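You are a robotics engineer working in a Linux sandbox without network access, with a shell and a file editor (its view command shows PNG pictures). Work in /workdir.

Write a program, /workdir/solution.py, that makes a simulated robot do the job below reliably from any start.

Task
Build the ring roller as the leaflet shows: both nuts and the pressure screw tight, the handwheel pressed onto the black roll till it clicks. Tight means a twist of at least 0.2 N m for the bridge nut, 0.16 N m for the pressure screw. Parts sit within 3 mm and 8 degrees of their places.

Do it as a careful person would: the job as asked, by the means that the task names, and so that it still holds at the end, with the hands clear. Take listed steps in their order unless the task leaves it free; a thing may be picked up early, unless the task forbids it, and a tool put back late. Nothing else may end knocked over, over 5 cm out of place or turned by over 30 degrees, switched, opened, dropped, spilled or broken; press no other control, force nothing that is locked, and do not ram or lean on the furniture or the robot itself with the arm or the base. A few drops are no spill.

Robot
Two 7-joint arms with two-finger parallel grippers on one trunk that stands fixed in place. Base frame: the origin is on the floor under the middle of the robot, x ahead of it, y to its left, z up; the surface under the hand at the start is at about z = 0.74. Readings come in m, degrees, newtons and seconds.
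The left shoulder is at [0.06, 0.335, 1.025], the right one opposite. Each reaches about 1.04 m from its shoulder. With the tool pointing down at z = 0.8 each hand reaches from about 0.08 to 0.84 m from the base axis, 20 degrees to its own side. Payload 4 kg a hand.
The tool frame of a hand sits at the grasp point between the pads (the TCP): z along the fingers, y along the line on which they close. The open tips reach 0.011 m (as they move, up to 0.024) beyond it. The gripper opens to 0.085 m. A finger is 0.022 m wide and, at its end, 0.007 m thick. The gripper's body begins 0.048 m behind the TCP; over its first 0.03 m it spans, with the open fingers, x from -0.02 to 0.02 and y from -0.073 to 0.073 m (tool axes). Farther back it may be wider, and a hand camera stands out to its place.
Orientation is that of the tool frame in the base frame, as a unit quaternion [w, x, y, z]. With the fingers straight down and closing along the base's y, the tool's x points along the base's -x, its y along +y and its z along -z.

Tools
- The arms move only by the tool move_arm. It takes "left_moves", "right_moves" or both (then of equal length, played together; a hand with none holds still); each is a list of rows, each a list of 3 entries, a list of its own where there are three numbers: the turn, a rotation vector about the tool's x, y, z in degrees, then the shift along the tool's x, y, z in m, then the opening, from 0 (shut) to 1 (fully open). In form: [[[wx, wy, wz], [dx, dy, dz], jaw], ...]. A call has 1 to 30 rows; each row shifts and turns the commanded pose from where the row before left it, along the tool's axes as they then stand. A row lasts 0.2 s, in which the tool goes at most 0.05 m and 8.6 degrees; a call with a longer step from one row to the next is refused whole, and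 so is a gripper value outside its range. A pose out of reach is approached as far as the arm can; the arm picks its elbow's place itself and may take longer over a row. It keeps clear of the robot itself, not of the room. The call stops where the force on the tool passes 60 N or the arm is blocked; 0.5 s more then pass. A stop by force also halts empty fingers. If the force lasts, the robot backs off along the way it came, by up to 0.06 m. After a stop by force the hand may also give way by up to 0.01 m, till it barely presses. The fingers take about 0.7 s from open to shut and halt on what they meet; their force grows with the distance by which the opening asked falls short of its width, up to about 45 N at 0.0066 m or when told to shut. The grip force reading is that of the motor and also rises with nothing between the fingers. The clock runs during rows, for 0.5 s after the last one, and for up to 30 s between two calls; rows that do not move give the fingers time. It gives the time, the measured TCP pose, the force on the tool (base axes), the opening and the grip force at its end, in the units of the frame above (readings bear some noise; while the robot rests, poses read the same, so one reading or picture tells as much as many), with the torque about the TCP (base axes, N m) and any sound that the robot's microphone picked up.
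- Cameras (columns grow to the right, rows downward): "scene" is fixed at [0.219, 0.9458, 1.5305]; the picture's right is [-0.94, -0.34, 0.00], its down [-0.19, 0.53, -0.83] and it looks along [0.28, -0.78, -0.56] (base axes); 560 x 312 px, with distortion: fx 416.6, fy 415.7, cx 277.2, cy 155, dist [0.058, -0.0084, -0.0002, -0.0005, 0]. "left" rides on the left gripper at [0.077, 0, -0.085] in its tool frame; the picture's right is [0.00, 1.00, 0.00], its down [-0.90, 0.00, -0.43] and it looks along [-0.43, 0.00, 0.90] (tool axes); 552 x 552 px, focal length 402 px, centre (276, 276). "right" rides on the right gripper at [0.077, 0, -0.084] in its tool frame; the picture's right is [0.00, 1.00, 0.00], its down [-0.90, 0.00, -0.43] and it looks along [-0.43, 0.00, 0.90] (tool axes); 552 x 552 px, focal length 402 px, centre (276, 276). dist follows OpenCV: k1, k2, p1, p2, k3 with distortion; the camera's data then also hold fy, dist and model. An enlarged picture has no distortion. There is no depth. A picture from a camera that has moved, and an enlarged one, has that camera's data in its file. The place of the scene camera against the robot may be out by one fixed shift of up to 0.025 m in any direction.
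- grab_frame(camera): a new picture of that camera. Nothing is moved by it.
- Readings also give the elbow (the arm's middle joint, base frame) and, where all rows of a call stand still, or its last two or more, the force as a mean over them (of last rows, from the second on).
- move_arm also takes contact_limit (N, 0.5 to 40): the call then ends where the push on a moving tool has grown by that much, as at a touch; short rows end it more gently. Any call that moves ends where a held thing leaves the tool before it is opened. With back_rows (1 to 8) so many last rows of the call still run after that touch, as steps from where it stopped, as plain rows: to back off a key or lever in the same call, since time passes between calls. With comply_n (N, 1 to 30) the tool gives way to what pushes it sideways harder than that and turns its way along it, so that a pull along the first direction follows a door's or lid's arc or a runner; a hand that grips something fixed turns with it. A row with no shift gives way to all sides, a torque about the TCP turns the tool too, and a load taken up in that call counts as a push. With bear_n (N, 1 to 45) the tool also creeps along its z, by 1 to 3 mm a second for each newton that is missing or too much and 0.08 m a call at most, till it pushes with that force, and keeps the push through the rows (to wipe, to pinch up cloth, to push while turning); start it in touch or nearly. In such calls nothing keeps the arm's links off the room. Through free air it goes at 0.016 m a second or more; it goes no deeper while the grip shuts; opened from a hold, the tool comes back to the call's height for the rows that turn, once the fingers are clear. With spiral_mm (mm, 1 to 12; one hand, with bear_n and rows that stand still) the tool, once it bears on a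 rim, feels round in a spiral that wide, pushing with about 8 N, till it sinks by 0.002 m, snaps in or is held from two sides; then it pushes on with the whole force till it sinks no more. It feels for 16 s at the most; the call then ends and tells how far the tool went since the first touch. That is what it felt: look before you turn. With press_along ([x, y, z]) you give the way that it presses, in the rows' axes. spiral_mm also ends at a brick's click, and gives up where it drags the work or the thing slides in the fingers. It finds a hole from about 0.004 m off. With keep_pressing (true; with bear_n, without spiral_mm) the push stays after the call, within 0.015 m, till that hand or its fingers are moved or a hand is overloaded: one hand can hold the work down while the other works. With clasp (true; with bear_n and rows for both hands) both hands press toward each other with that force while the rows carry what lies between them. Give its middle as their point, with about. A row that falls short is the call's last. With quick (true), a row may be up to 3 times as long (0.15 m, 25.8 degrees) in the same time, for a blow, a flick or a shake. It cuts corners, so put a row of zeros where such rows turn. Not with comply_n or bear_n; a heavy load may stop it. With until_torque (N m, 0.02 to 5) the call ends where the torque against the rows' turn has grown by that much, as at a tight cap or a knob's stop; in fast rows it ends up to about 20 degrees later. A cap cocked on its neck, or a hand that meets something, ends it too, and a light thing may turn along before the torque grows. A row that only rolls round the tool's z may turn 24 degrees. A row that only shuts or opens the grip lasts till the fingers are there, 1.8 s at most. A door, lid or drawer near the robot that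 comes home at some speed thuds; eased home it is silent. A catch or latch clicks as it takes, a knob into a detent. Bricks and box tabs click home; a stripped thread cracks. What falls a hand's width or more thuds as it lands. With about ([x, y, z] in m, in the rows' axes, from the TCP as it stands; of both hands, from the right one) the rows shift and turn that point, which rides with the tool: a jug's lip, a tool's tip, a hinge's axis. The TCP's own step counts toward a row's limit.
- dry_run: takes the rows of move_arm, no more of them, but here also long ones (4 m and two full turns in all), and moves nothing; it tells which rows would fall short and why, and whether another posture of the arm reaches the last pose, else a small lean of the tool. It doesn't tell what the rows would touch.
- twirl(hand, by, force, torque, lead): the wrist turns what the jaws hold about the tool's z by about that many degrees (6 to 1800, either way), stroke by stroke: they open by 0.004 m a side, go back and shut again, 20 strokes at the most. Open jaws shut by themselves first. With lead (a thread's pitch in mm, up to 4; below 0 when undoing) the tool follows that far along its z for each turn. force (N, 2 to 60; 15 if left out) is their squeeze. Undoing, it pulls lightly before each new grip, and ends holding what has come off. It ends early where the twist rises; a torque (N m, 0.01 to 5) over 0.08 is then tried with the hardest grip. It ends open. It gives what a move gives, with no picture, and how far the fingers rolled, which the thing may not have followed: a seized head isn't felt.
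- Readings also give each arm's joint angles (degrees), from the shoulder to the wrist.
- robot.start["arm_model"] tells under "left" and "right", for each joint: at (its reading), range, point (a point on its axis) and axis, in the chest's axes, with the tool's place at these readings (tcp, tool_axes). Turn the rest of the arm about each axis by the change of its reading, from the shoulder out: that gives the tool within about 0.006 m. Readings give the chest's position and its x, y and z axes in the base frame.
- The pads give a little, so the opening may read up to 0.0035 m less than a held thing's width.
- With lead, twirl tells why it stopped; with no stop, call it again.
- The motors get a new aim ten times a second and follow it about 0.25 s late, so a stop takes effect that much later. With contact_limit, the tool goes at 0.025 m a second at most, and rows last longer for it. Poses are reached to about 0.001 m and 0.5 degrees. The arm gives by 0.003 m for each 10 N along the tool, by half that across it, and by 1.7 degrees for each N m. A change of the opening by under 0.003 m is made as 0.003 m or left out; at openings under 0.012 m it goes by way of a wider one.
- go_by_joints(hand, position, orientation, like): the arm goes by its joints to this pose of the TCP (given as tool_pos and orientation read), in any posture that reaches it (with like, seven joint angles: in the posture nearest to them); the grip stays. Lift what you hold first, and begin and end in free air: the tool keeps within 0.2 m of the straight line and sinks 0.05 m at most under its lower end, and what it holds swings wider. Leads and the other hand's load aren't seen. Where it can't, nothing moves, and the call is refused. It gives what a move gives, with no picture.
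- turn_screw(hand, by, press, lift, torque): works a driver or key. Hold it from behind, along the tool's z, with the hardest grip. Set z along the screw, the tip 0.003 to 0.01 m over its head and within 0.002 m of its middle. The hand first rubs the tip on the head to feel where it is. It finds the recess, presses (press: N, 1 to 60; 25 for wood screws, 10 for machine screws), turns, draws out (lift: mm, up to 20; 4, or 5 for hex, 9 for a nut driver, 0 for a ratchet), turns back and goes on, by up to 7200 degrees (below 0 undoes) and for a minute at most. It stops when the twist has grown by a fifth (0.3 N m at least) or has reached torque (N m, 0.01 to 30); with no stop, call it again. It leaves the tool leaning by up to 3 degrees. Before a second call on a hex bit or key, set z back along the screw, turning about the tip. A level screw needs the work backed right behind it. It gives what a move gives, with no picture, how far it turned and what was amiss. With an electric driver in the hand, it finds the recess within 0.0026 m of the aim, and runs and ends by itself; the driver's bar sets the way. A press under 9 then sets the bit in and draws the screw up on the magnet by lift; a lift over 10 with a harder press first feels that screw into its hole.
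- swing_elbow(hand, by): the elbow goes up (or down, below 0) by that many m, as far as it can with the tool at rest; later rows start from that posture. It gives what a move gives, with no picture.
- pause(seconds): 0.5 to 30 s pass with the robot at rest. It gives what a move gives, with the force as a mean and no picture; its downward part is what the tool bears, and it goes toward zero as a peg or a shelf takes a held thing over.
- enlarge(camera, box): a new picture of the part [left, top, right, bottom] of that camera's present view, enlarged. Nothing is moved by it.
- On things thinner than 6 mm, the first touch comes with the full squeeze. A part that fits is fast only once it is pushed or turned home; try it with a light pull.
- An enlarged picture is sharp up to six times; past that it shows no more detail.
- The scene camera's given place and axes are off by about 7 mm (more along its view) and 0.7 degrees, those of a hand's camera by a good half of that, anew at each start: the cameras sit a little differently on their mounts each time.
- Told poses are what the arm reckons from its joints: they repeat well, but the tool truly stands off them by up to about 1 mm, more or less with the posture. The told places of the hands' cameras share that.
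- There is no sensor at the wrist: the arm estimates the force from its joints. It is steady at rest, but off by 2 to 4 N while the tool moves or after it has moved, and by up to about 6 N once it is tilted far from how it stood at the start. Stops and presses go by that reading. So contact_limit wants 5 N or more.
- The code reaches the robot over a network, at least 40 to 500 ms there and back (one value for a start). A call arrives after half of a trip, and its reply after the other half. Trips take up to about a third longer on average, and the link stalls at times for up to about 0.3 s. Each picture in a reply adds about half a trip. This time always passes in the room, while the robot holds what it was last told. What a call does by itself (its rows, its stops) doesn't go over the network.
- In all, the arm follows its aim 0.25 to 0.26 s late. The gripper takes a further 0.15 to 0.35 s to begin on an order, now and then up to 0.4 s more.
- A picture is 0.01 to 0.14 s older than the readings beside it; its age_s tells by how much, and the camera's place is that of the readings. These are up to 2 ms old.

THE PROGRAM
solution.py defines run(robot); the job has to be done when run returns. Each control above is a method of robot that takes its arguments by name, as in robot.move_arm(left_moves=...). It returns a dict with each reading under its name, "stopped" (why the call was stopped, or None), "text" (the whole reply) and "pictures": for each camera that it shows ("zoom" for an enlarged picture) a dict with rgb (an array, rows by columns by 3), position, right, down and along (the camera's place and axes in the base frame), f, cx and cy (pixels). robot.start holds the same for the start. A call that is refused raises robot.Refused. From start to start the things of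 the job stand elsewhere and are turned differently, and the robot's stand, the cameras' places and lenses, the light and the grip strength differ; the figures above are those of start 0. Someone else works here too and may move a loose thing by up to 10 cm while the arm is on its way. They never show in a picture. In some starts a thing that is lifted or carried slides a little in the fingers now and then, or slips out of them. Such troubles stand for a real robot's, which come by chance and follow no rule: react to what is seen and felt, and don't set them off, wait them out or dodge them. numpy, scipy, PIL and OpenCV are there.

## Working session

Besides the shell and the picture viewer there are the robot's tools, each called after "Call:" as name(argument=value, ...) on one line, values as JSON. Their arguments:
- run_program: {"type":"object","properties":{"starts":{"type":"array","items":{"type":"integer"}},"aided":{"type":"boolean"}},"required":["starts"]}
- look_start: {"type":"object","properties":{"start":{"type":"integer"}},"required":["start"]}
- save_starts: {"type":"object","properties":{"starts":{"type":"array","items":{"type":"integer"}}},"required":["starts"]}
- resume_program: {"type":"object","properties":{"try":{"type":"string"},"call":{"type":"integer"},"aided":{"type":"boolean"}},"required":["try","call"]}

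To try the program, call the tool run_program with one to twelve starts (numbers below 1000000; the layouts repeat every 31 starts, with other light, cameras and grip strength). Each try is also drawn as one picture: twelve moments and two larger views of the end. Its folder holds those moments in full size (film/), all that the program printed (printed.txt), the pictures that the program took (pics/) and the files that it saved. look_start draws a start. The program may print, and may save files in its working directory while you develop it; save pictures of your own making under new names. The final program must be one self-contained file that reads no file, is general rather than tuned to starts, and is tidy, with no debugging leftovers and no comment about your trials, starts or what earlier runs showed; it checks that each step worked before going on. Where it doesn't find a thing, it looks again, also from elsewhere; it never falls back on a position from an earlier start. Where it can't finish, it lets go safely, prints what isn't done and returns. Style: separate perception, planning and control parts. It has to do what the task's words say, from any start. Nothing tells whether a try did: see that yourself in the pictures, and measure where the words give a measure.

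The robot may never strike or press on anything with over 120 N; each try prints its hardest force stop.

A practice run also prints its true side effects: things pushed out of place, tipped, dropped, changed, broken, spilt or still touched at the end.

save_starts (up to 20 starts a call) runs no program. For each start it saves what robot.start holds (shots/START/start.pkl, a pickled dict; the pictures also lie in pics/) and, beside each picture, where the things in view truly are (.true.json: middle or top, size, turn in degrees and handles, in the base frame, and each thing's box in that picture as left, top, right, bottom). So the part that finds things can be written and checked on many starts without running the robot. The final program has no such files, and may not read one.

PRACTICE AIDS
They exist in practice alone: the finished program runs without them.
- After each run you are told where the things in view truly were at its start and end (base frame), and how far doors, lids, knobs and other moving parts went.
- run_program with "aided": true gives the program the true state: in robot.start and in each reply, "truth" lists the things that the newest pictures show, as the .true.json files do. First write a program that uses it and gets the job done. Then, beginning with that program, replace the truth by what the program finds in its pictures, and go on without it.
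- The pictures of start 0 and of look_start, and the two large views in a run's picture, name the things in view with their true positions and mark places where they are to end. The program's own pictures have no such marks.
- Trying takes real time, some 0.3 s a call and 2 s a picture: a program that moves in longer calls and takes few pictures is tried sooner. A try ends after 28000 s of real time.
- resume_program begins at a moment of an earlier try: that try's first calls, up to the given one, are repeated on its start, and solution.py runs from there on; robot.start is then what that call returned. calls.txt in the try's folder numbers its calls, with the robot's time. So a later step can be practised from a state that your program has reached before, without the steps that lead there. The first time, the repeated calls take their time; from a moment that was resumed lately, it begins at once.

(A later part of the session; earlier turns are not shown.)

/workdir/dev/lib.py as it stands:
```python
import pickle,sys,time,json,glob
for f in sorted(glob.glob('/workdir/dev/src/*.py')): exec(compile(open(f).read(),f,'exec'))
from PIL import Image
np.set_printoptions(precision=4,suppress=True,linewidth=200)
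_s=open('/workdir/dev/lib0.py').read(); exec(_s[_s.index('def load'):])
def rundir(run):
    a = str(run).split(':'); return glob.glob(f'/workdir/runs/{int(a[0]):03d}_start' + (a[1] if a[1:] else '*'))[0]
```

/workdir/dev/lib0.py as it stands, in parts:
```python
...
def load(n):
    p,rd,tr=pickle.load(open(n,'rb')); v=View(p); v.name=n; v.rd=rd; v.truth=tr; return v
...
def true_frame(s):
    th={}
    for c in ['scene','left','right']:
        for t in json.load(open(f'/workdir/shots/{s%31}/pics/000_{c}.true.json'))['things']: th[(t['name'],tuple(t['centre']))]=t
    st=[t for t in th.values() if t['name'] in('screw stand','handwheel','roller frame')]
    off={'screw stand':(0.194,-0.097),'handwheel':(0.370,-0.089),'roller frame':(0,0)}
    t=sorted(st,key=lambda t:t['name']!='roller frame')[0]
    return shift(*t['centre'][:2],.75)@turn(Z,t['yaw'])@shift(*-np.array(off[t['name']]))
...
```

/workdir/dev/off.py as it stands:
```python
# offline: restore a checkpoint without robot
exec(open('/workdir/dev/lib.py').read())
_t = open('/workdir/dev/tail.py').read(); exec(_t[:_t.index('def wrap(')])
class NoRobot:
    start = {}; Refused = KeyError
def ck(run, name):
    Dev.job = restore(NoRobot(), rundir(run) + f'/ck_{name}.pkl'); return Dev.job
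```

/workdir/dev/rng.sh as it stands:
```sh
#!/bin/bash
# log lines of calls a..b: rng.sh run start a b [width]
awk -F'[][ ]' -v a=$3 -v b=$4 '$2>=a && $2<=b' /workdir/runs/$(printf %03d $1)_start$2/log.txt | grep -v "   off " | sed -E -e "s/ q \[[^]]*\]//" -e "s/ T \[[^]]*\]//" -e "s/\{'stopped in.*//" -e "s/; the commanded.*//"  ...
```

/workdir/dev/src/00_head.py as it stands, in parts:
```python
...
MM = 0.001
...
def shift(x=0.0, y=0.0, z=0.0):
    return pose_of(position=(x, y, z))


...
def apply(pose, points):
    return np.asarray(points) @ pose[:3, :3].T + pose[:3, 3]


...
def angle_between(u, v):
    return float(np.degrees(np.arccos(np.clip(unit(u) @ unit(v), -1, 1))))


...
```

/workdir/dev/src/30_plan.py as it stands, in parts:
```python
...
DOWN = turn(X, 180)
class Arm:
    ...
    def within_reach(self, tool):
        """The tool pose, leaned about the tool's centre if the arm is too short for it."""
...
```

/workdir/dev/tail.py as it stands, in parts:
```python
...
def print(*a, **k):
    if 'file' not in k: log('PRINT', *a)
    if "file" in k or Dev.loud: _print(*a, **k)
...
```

View /workdir/dev/m1.png

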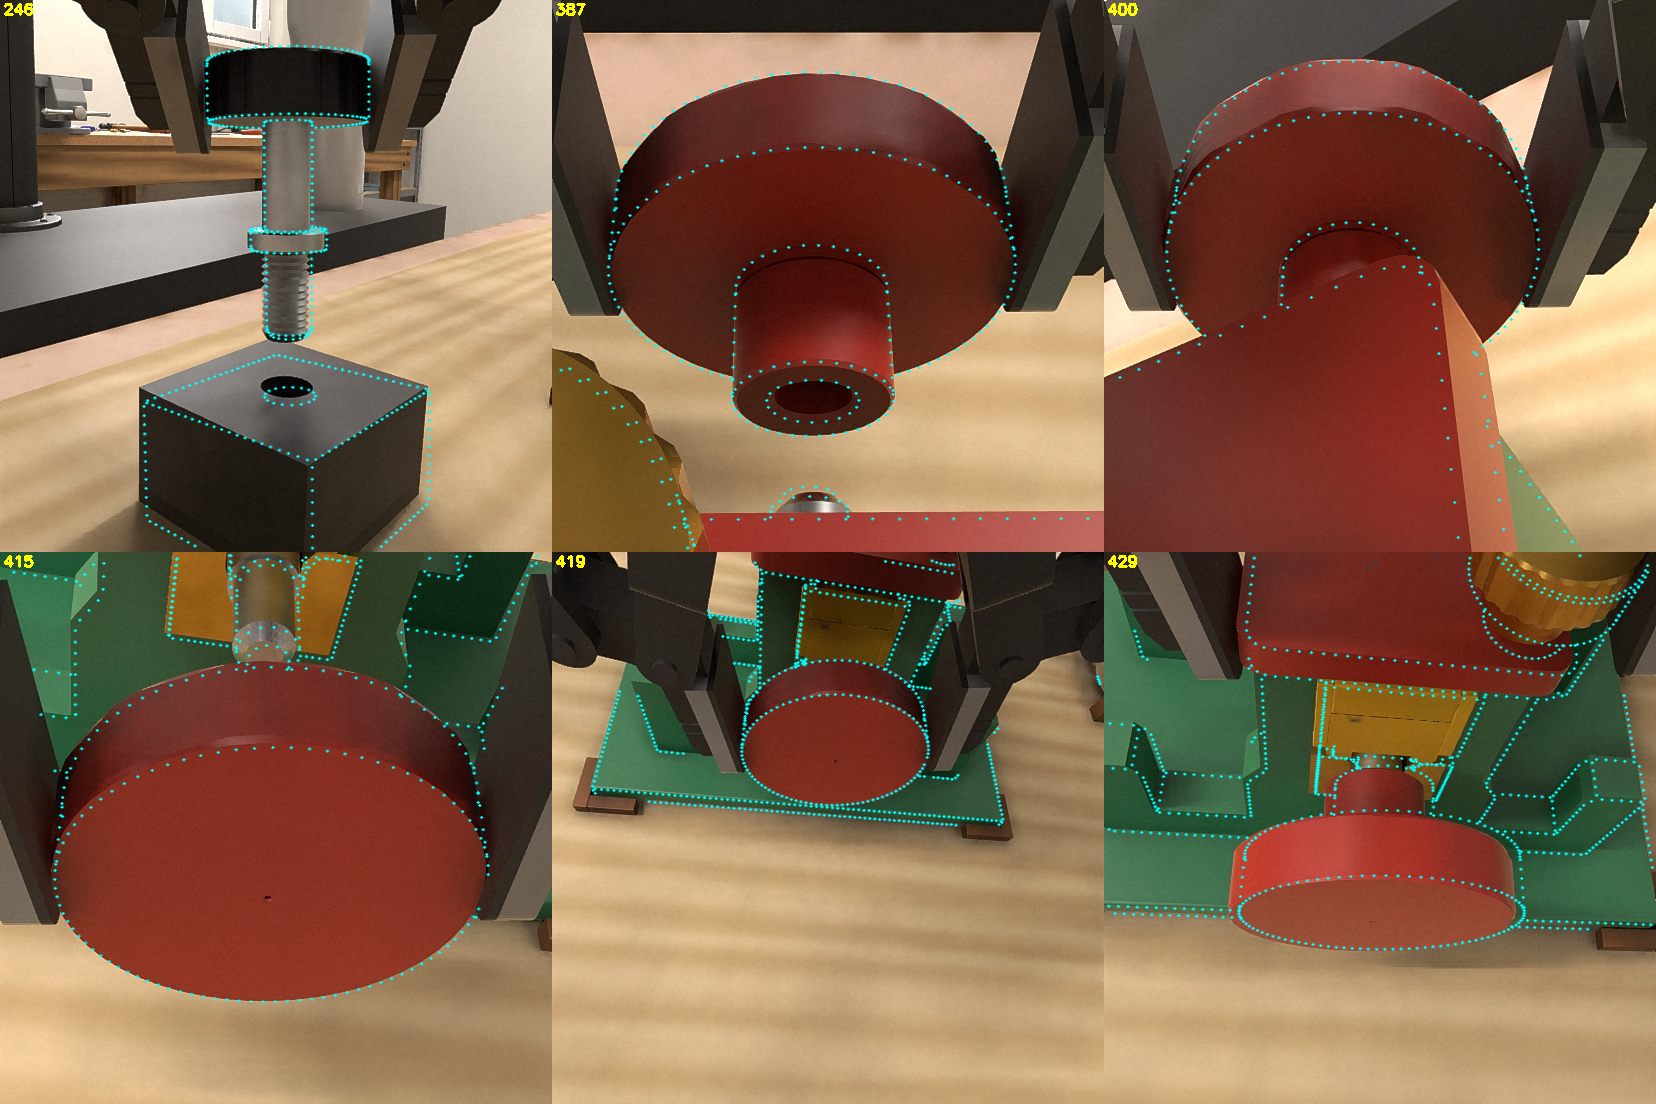

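```bash
cd /workdir && python3 dev/views.py p 16:17 2 34 110 2>&1 | tail -3; sed -n 1,59p dev/src/20_see.py
```

```text
# ======================================================================================
# Perception
# ======================================================================================

WIDE_SEARCH = np.array([12, 9, 6, 4, 3, 2, 1.4, 1, 0.7, 0.5]) * MM
NEAR_SEARCH = np.array([3, 2.2, 1.6, 1.2, 0.9, 0.7, 0.5, 0.4]) * MM
CERTAIN, SURE, LIKELY = 0.72, 0.6, 0.35


class View:
    """A picture with its camera's pose (x right, y down, z along the view)."""

    def __init__(self, picture):
        self.rgb = np.ascontiguousarray(picture["rgb"])
        self.f, self.centre = picture["f"], np.array([picture["cx"], picture["cy"]]) - 0.5
        axes = np.array([picture["right"], picture["down"], picture["along"]], float).T
        self.told = pose_of(Rotation.from_matrix(axes).as_matrix(), picture["position"])
        self.camera = self.told
        self.size = np.array(self.rgb.shape[1::-1])
        self.blockers = []
        self.tint = np.zeros(2)
        self._slopes = {}

    @property
    def eye(self):
        return self.camera[:3, 3]

    def pixels(self, local):
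        return self.f * local[..., :2] / np.maximum(local[..., 2:], 1e-3) + self.centre

    def project(self, points):
        return self.pixels(apply(inverse(self.camera), points))

    def shows(self, pixels, margin=3):
        return ((pixels > margin) & (pixels < self.size - 1 - margin)).all(-1)

    def ray(self, pixels):
        flat = (np.asarray(pixels, float) - self.centre) / self.f
        return np.concatenate([flat, np.ones_like(flat[..., :1])], -1) @ self.camera[:3, :3].T

    def at_height(self, pixels, z):
        ray = self.ray(pixels)
        return self.eye + ray * (z - self.eye[2]) / np.minimum(ray[..., 2:], -1e-3)

    def scale(self, point):
        """Pixels to the metre at a point."""
        return self.f / max(apply(inverse(self.camera), point)[2], 0.02)

    def slopes(self, blur):
        """The picture's colour gradients in x and y, in units of a just clear edge."""
        if blur not in self._slopes:
            tones = np.log(cv2.GaussianBlur(self.rgb.astype(np.float32), (0, 0), blur) + 12)
            tones += 1.0 * (tones - tones.mean(2, keepdims=True))
            slopes = [cv2.Sobel(tones, cv2.CV_32F, dx, 1 - dx, scale=blur / 8) for dx in (1, 0)]
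            grain = float(np.median(np.linalg.norm(slopes[0][::3, ::3], axis=2)))
            self._slopes[blur] = [slope / (0.02 + 2 * grain) for slope in slopes]
        return self._slopes[blur]
```

View /workdir/dev/m1.png

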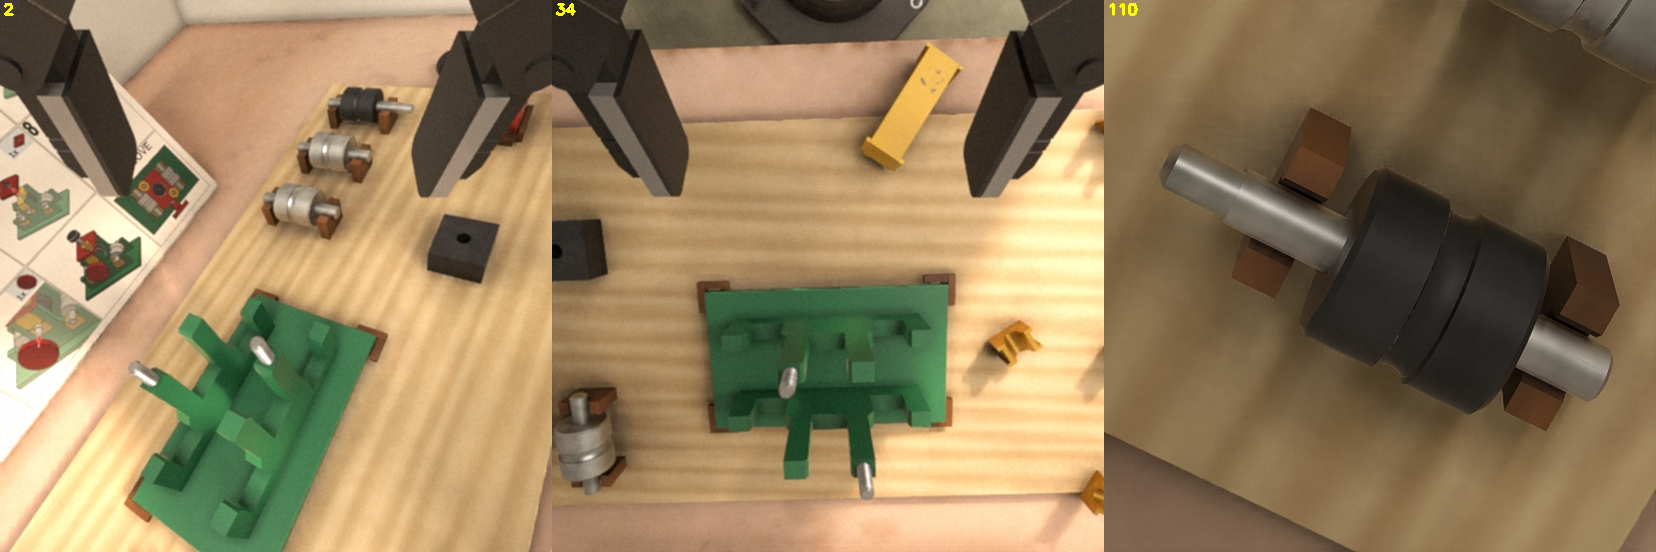

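```bash
cd /workdir && dev/rng.sh 16 2 253 284 170 | grep -v "locate_seated"; for s in 0 19 2; do grep -A3 "locate_in_hand" runs/016_start$s/log.txt | grep " off " | sed -E 's/.*off//' | tr -s ' ' | tr '\n' ' '; echo; done
```

```text
[253 767s] move_arm l 1 p [0.5011, 0.1491, 0.7825] F [-2.2, 1.6, -0.3] w 0.0336 
[254 769s] move_arm l 2 p [0.5019, 0.1482, 0.8071] F [-1.4, -0.4, -2.6] w 0.0336 
[255 775s] move_arm l 29 p [0.4894, -0.2541, 0.8544] F [-1.4, -0.1, -0.3] w 0.0336 
[256 775s] locate_in_hand v256 0.76 tool-d [ 4.37 -0.08 3.56] [ 0.08 11.59 0.05] (0.4s)
[256 775s] locate_host v256 0.89 screw stand d [2.65 1.84 0.49] [-0. 0.01 0.02] (0.0s)
[257 777s] move_arm l 2 p [0.4922, -0.2533, 0.8541] F [0.7, 0.2, -2.7] w 0.0336 
[258 777s] locate_in_hand v258 0.74 tool-d [-0.2 0.14 0.38] [0.16 0.05 0.09] (0.4s)
[258 777s] locate_host v258 0.89 screw stand d [2.08 1.31 0.11] [-0.02 0.02 0.02] (0.0s)
[259 778s] move_arm l 1 p [0.491, -0.2546, 0.8484] F [0.0, 0.3, -1.6] w 0.0336 
[260 780s] move_arm l 7 {'contact_limit': 7} p [0.4915, -0.2554, 0.8435] F [-0.2, 1.3, 0.3] w 0.0336 stopped in row 5 (left hand): the force on the tool changed by as muc
[261 781s] move_arm l 1 p [0.491, -0.2543, 0.8524] F [-0.8, -0.7, -2.8] w 0.0336 
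[262 781s] locate_in_hand v262 0.83 tool-d [-2.68 -0.22 -0.96] [-0.22 -5.82 -0.13] (0.4s)
[262 781s] locate_host v262 0.89 screw stand d [2.61 1.45 0.38] [-0.01 0.01 0.01] (0.0s)
[263 782s] move_arm l 1 p [0.4922, -0.2531, 0.8525] F [-0.9, -1.3, -2.4] w 0.0336 
[264 782s] locate_in_hand v264 0.74 tool-d [-0.2 0.09 0.03] [0.08 0.24 0.06] (0.4s)
[264 782s] locate_host v264 0.81 screw stand d [2.56 1.53 0.67] [-0.01 0. -0.02] (0.0s)
[265 784s] move_arm l 1 p [0.4919, -0.253, 0.8477] F [-3.2, 1.7, -0.4] w 0.0336 
[266 785s] move_arm l 7 {'contact_limit': 7} p [0.4925, -0.2543, 0.8423] F [-1.4, 0.0, -1.1] w 0.0336 stopped in row 5 (left hand): the force on the tool changed by as mu
[267 802s] move_arm l 2 {'bear_n': 10, 'spiral_mm': 3, 'press_along': [-0.5593424322829299, -0.001561851884810978, 0.8289354868787815]} p [0.4891, -0.2528, 0.8419] F [0.3
[268 803s] move_arm l 1 p [0.4874, -0.2513, 0.8467] F [-0.7, -0.3, -3.3] w 0.0336 
[269 803s] locate_in_hand v269 0.74 tool-d [0.38 0.18 0.16] [ 0.13 -0.48 0.08] (0.4s)
[269 803s] locate_host v269 0.63 screw stand d [0.4 1.96 0.74] [-0. -0.01 -0.03] (0.0s)
[270 804s] move_arm l 1 p [0.4902, -0.2515, 0.8484] F [-1.0, 0.5, -2.0] w 0.0333 
[271 806s] move_arm l 7 {'contact_limit': 7} p [0.4903, -0.2519, 0.8422] F [0.4, 0.9, -1.0] w 0.0333 stopped in row 5 (left hand): the force on the tool changed by as muc
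[272 823s] move_arm l 2 {'bear_n': 10, 'spiral_mm': 3, 'press_along': [-0.5692488467898718, -0.005841419279328462, 0.8221447959998657]} p [0.4925, -0.2528, 0.8409] F [-2.
[273 824s] move_arm l 1 p [0.4911, -0.2533, 0.8476] F [-0.3, -1.8, -3.0] w 0.0333 
[274 824s] locate_in_hand v274 0.75 tool-d [-4.43 -0.05 -3.13] [ -0.1 -12.19 -0.08] (0.4s)
[274 824s] locate_host v274 0.83 screw stand d [1.93 2.72 0.13] [-0.01 0.01 -0.06] (0.0s)
[275 826s] move_arm l 2 p [0.4919, -0.2476, 0.8515] F [-1.0, -1.6, -3.1] w 0.0333 
[276 826s] locate_in_hand v276 0.78 tool-d [ 0.09 -0.02 0.05] [-0.09 -0.03 -0.1 ] (0.4s)
[276 826s] locate_host v276 0.95 screw stand d [2.08 2.97 0.01] [ 0.09 0.01 -0.04] (0.0s)
[277 827s] move_arm l 1 p [0.4919, -0.2486, 0.8458] F [-2.0, -0.4, -1.6] w 0.0333 
[278 829s] move_arm l 7 {'contact_limit': 7} p [0.4922, -0.2486, 0.8389] F [-0.4, 0.4, -0.9] w 0.0333 stopped in row 5 (left hand): the force on the tool changed by as mu
[279 839s] move_arm l 2 {'bear_n': 10, 'spiral_mm': 3, 'press_along': [-0.7263233980461183, -7.235408208527284e-05, 0.6873534415103218]} p [0.4914, -0.2518, 0.8206] F [-2
[279 839s] insert short -1.8 (254.8s)
[280 840s] move_arm l 3 p [0.4913, -0.2511, 0.8591] F [-1.6, -1.3, -0.9] w 0.0504 
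[281 840s] locate_host v281 0.85 screw stand d [0.81 3.1 0.26] [-0.03 -0.01 -0.28] (0.1s)
[282 843s] swing_elbow l 0 {'by': 0.25} p [0.4909, -0.2522, 0.8592] F [-1.7, -1.0, -1.4] w 0.0504 {'left hand out of reach, approached as far as the arm can': 'row 1'}
[283 846s] move_arm l 11 p [0.4913, -0.2279, 0.898] F [-1.0, 0.9, -0.9] w 0.0851 
[284 846s] locate_host v284 0.87 screw stand d [ 0.57 2.64 -0.16] [ 0.01 -0.01 -0.14] (0.1s)
[284 846s] LEG pressure screw right cost 0.0 w 34 from [194.47 -96.23 7.56] z[0. 0. 1.] x[ 1. 0. -0.] to pressure screw tilts 0 0
 [ 0.38 -1.02 -0.88] 0.31d  [0.03 0.77 0.21] 0.26d  [-0.02 -0.14 -0.57] 0.11d  [ 0.11 -0.39 -0.69] 0.25d  [ 0.06 0.24 -0.31] 0.12d  [-0.22 0.51 0.38] 0.24d  [ 0.01 -0.12 0.22] 0.13d  [-0.48 -0.32 -0.44] 0.33d  [-0.84 -0.27 -0.5 ] 0.33d  [-0.19 0.48 0.42] 0.19d  [-0.01 -0.03 -0.22] 0.17d  [-0.19 -0.58 -0.14] 0.16d  [-1.63 0.61 0.14] 0.23d 
 [-0.56 -0.68 -0.36] 0.37d  [-0.03 0.53 -0.38] 0.15d  [ 0.34 0.72 -0.58] 0.33d  [0.2 0.17 0.37] 0.28d  [-0.4 -0.32 -0.19] 0.35d  [-0.21 0.32 -0.02] 0.22d  [ 0.1 -0.54 -0.21] 0.32d  [ 0.23 0.43 -1.03] 0.18d  [ 0.34 -0.11 0.18] 0.22d  [ 0.18 -0.85 -0.83] 0.08d  [-0.61 0.32 -0.56] 0.14d  [-0.08 -0.28 0.27] 0.25d  [ 0.39 0.29 -0.15] 0.25d  [ 0.95 0.24 -0.04] 0.31d 
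 [-0.51 0.42 -0.04] 0.22d  [ 0.73 -0.53 -0.59] 0.16d  [-0.06 -0.55 -0.04] 0.21d  [-0.07 0.37 -1.14] 0.06d  [-0.17 -0.44 -1.28] 0.18d  [0.11 0.37 0.24] 0.25d  [ 0. -0.11 -0.3 ] 0.28d  [-0.32 -0.28 0.32] 0.41d  [-0.16 -0.54 0.23] 0.20d  [-0.13 0.36 0.84] 0.14d  [ 0.47 -0.66 0.08] 0.26d  [ 0.38 0.36 -0.74] 0.24d  [ 0. 0.02 -1. ] 0.07d  [-0.57 0.25 -0.21] 0.44d  [-0.98 0.46 0.42] 0.60d  [ 0.27 0.3 -0.15] 0.13d  [-0.31 0.85 -0.42] 0.30d  [ 0.1 -0.44 -0.43] 0.29d 
```

```bash
cd /workdir; dev/rng.sh 16 2 294 317 170 | grep -E "wind step [0-9]|twirl" | cut -c1-90; dev/rng.sh 16 19 298 375 170 | grep -E "wind step [0-9]|seated" | awk '{printf "%s %s %s %s| ", $1,$5,$7,$NF}'; grep -h -A1 "twirl" runs/015_start*/log.txt | cut -c1-420 | head -12
```

```text
[296 878s] wind step 8.3 angle 116 stopped False tool [ -0.32 0.01 174.24] z[-0. 0.01 -1. 
[298 894s] wind step 8.3 angle 241 stopped False tool [ -0.66 0.65 173.74] z[-0.01 0.01 -1
[300 911s] wind step 8.3 angle 241 stopped False tool [ -0.71 1.15 173.44] z[-0.01 0.01 -1
[302 926s] wind step 8.3 angle 241 stopped False tool [ -0.63 0.95 173.54] z[-0.01 0.01 -1
[304 941s] wind step 8.3 angle 241 stopped False tool [ -0.55 0.74 173.74] z[-0.01 0.01 -1
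[306 958s] wind step 8.3 angle 241 stopped False tool [ -0.47 0.53 174.04] z[-0. 0.01 -1. 
[308 976s] wind step 8.3 angle 241 stopped False tool [ -0.31 0.11 173.44] z[-0.01 0.01 -1
[310 991s] wind step 8.3 angle 241 stopped False tool [ -0.89 0.37 173.74] z[-0.01 0.01 -1
[312 1006s] wind step 8.3 angle 241 stopped False tool [ -0.23 -0.1 173.24] z[-0.01 0. -1.
[314 1018s] wind step 8.3 angle 141 stopped True tool [ -0.59 0.34 174.24] z[-0.01 -0.01 -
[316 1024s] wind step 1.6 angle 11 stopped True tool [ -0.74 0.86 174.24] z[ 0. -0.01 -1. 
[317 1036s] twirl r 0 {'by': 40, 'force': 20, 'torque': 0.25, 'lead': 1.25} p [0.566, -0.0
[300 8.3 133 (22.5s)| [302 8.3 241 (30.4s)| [304 8.3 35 (14.0s)| [306 1.6 46 (35.3s)| [308 8.3 64 (23.0s)| [310 1.6 5 (8.6s)| [313 pressure 0.69 (0.2s)| [316 pressure 0.71 (0.2s)| [319 pressure 0.61 (0.2s)| [322 pressure 0.78 (0.2s)| [329 8.3 133 (18.0s)| [331 8.3 241 (32.2s)| [333 8.3 53 (14.1s)| [335 1.6 46 (35.6s)| [337 8.3 9 (6.6s)| [339 1.6 14 (17.0s)| [342 pressure 0.69 (0.2s)| [345 pressure 0.74 (0.2s)| [348 pressure 0.65 (0.2s)| [351 pressure 0.78 (0.2s)| [358 8.3 133 (15.7s)| [360 8.3 120 (21.8s)| [362 1.6 46 (38.9s)| [364 8.3 241 (29.4s)| [366 8.3 241 (30.4s)| [368 8.3 241 (35.9s)| [370 1.6 46 (37.7s)| [372 8.3 70 (15.4s)| [374 1.6 1 (5.5s)| [165 326s]     twirl l 0 {'by': 360, 'force': 20, 'torque': 0.32, 'lead': 2.0} p [0.4955, 0.018, 0.8989] F [0.0, -0.4, 1.4] T [0.38, 0.05, 0.08] w 0.0403 q [ 11  46 -46  80  34  68 123]  {'fingers rolled': 360.0, 'strokes': 3}
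[165 326s] TWIRL t: 325.5
--
[167 358s]     twirl l 0 {'by': 360, 'force': 20, 'torque': 0.32, 'lead': 2.0} p [0.495, 0.018, 0.8974] F [0.4, -0.7, 1.4] T [0.42, 0.02, 0.19] w 0.039 q [ 11  46 -45  80  32  67 124]  {'fingers rolled': 360.0, 'strokes': 3}
[167 358s] TWIRL t: 358.2
--
[170 419s]     twirl l 0 {'by': 720, 'force': 20, 'torque': 0.32, 'lead': 2.0} p [0.4965, 0.0181, 0.897] F [1.0, 0.5, 0.5] T [0.11, 0.35, -0.04] w 0.0397 q [ 11  46 -44  79  32  68 125]  {'fingers rolled': 720.0, 'strokes': 5}
[170 419s] TWIRL t: 418.9
--
[172 487s]     twirl l 0 {'by': 720, 'force': 20, 'torque': 0.32, 'lead': 2.0} p [0.4959, 0.0177, 0.893] F [1.5, 1.7, 0.0] T [-0.02, 0.19, 0.14] w 0.0403 q [ 29  39 -11  80   7  62  12] the twist at the wrist rose to the torque asked for {'fingers rolled': 629.0, 'strokes': 6}
[172 487s] TWIRL t: 487.2
--
```

```bash
cd /workdir && grep -h -B3 "twirl" runs/015_start19/log.txt | grep -E "move_arm|twirl" | sed -E 's/ F \[.* w / w /' | cut -c1-200 | head -8; cat > dev/t17.py <<'E'
exec(open('/workdir/dev/off.py').read())
j = ck('16:17', 'front_middle_block')
for s in range(31):
    F = true_frame(s); out = []
    for p in ((-20, 30, 155), (20, -30, 155), (0, 0, 178)):
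        t = shift(*apply(F, np.array(p) * MM)) @ DOWN
        out.append([(round(angle_between(h.arm.within_reach(t)[:3, 2], -Z), 1), round(float(np.linalg.norm((t[:3, 3] - h.arm.shoulder)[:2])), 2)) for h in j.hands])
    print(s, F[:2, 3], [tuple(map(float, min(o))) for o in out])
d = pickle.load(open(rundir('16:19') + '/v0429.pkl', 'rb'))
T = d['truth']; T = T['things'] if isinstance(T, dict) else T
for t in T:
    if 'nut' in t['name'] or 'screw' in t['name'] or 'wheel' in t['name']: print(t)
E
python3 dev/t17.py; sed -n 1,222p dev/src/00_head.py | grep -E "^def |^class |^import|^from|^[A-Z]"; grep -n "def " dev/lib0.py
```

```text
[163 293s]     move_arm l 11 {'bear_n': 6} p [0.4958, 0.0179, 0.9007] w 0.0262 q [ 10  47 -49  80  36  69 121]  
[165 326s]     twirl l 0 {'by': 360, 'force': 20, 'torque': 0.32, 'lead': 2.0} p [0.4955, 0.018, 0.8989] w 0.0403 q [ 11  46 -46  80  34  68 123]  {'fingers rolled': 360.0, 'strokes': 3}
[167 358s]     twirl l 0 {'by': 360, 'force': 20, 'torque': 0.32, 'lead': 2.0} p [0.495, 0.018, 0.8974] w 0.039 q [ 11  46 -45  80  32  67 124]  {'fingers rolled': 360.0, 'strokes': 3}
[169 359s]     move_arm l 1  p [0.495, 0.0182, 0.899] w 0.039 q [ 11  46 -46  80  32  67 124]  
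[170 419s]     twirl l 0 {'by': 720, 'force': 20, 'torque': 0.32, 'lead': 2.0} p [0.4965, 0.0181, 0.897] w 0.0397 q [ 11  46 -44  79  32  68 125]  {'fingers rolled': 720.0, 'strokes': 5}
[172 487s]     twirl l 0 {'by': 720, 'force': 20, 'torque': 0.32, 'lead': 2.0} p [0.4959, 0.0177, 0.893] w 0.0403 q [ 29  39 -11  80   7  62  12] the twist at the wrist rose to the torque asked for {'
[186 512s]     move_arm l 11 {'bear_n': 6} p [0.4324, -0.0169, 0.9024] w 0.0272 q [ 15  44 -49  85  35  67 123]  
[188 545s]     twirl l 0 {'by': 360, 'force': 20, 'torque': 0.32, 'lead': 2.0} p [0.4323, -0.0169, 0.9011] w 0.0413 q [ 16  44 -48  85  34  66 123]  {'fingers rolled': 360.0, 'strokes': 3}
0 [ 0.6  -0.16] [(0.0, 0.6), (0.0, 0.53), (0.0, 0.57)]
1 [ 0.68 -0.19] [(0.0, 0.67), (0.0, 0.6), (0.0, 0.64)]
2 [ 0.56 -0.06] [(0.0, 0.61), (0.0, 0.54), (0.0, 0.57)]
3 [ 0.49 -0.15] [(0.0, 0.5), (0.0, 0.43), (0.0, 0.46)]
4 [ 0.63 -0.14] [(0.0, 0.63), (0.0, 0.57), (0.0, 0.6)]
5 [ 0.53 -0.08] [(0.0, 0.57), (0.0, 0.5), (0.0, 0.53)]
6 [ 0.68 -0.16] [(0.0, 0.68), (0.0, 0.61), (0.0, 0.65)]
7 [ 0.66 -0.14] [(0.0, 0.66), (0.0, 0.59), (0.0, 0.63)]
8 [ 0.53 -0.12] [(0.0, 0.55), (0.0, 0.48), (0.0, 0.51)]
9 [ 0.68 -0.18] [(0.0, 0.67), (0.0, 0.6), (0.0, 0.64)]
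10 [0.63 0.07] [(0.0, 0.65), (0.0, 0.62), (0.0, 0.63)]
11 [0.54 0.44] [(0.0, 0.51), (0.0, 0.48), (0.0, 0.49)]
12 [0.62 0.01] [(0.0, 0.66), (0.0, 0.61), (0.0, 0.64)]
13 [ 0.6  -0.09] [(0.0, 0.63), (0.0, 0.56), (0.0, 0.59)]
14 [0.6  0.36] [(0.0, 0.55), (0.0, 0.53), (0.0, 0.54)]
15 [ 0.65 -0.09] [(0.0, 0.67), (0.0, 0.6), (0.0, 0.63)]
16 [ 0.67 -0.09] [(0.0, 0.69), (0.0, 0.62), (0.0, 0.65)]
17 [ 0.68 -0.01] [(4.5, 0.72), (0.0, 0.66), (0.7, 0.7)]
18 [ 0.7  -0.04] [(7.6, 0.74), (0.0, 0.67), (2.4, 0.71)]
19 [0.46 0.  ] [(0.0, 0.54), (0.0, 0.49), (0.0, 0.52)]
20 [ 0.5  -0.51] [(0.0, 0.51), (0.0, 0.44), (0.0, 0.48)]
21 [ 0.6 -0.1] [(0.0, 0.63), (0.0, 0.56), (0.0, 0.59)]
22 [ 0.6  -0.08] [(0.0, 0.63), (0.0, 0.56), (0.0, 0.6)]
23 [ 0.46 -0.54] [(0.0, 0.49), (0.0, 0.42), (0.0, 0.45)]
24 [ 0.72 -0.15] [(2.9, 0.72), (0.0, 0.65), (0.0, 0.68)]
25 [ 0.57 -0.45] [(0.0, 0.56), (0.0, 0.49), (0.0, 0.52)]
26 [0.67 0.06] [(0.0, 0.68), (0.0, 0.65), (0.0, 0.67)]
27 [ 0.5  -0.13] [(0.0, 0.51), (0.0, 0.44), (0.0, 0.48)]
28 [ 0.45 -0.61] [(0.0, 0.51), (0.0, 0.45), (0.0, 0.48)]
29 [ 0.64 -0.07] [(0.0, 0.67), (0.0, 0.6), (0.0, 0.63)]
30 [ 0.63 -0.13] [(0.0, 0.64), (0.0, 0.57), (0.0, 0.6)]
{'name': 'bridge nut', 'centre': [0.433, -0.017, 0.875], 'size': [0.027, 0.027, 0.022], 'yaw': -109.0, 'tilt': 0, 'foot_top_z': [0.864, 0.886]}
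{'name': 'bridge nut', 'centre': [0.496, 0.018, 0.873], 'size': [0.027, 0.027, 0.022], 'yaw': 36.0, 'tilt': 0, 'foot_top_z': [0.862, 0.884]}
{'name': 'pressure screw', 'centre': [0.464, 0.001, 0.88], 'size': [0.034, 0.034, 0.057], 'yaw': -138.0, 'tilt': 0, 'foot_top_z': [0.851, 0.908]}
{'name': 'handwheel', 'centre': [0.405, 0.007, 0.817], 'size': [0.058, 0.058, 0.03], 'yaw': -95.0, 'tilt': 90, 'foot_top_z': [0.779, 0.856]}
The file has five parts: geometry, models, perception, planning and control (with the job's
import dataclasses
import functools
import itertools
import cv2
import numpy as np
from scipy.ndimage import maximum_filter1d
from scipy.optimize import least_squares
from scipy.spatial import ConvexHull
from scipy.spatial.distance import cdist
from scipy.spatial.transform import Rotation
MM = 0.001
X, Y, Z = np.eye(3)
def unit(v):
def pose_of(rotation=np.eye(3), position=(0, 0, 0)):
def shift(x=0.0, y=0.0, z=0.0):
def rotation_of(vector):
def vector_of(rotation):
def turn(axis, degrees):
def small_motion(six):
def inverse(pose):
def apply(pose, points):
def moved(pose, by):
def distance(a, b):
def angle_between(u, v):
def angle_apart(a, b):
def swing(u, v):
def righted(pose, up, pivot):
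def blend(a, b, share):
class Solid:
def box(x, y, z):
def prism(outline_xz, y):
def circle(radius, z, count, at=(0, 0)):
def mirrored(pieces, *axes):
class Shape(Solid):
5:def load(n):
7:def overlay(v,items,up=1):
13:def sheet(ims,cols,out='/workdir/dev/m1.png',rot=True):
19:def true_frame(s):
27:def rectify(pic,F,x=(-.9,.9),y=(-.45,.6),z=-.01,res=.0022,grid=.1):
```

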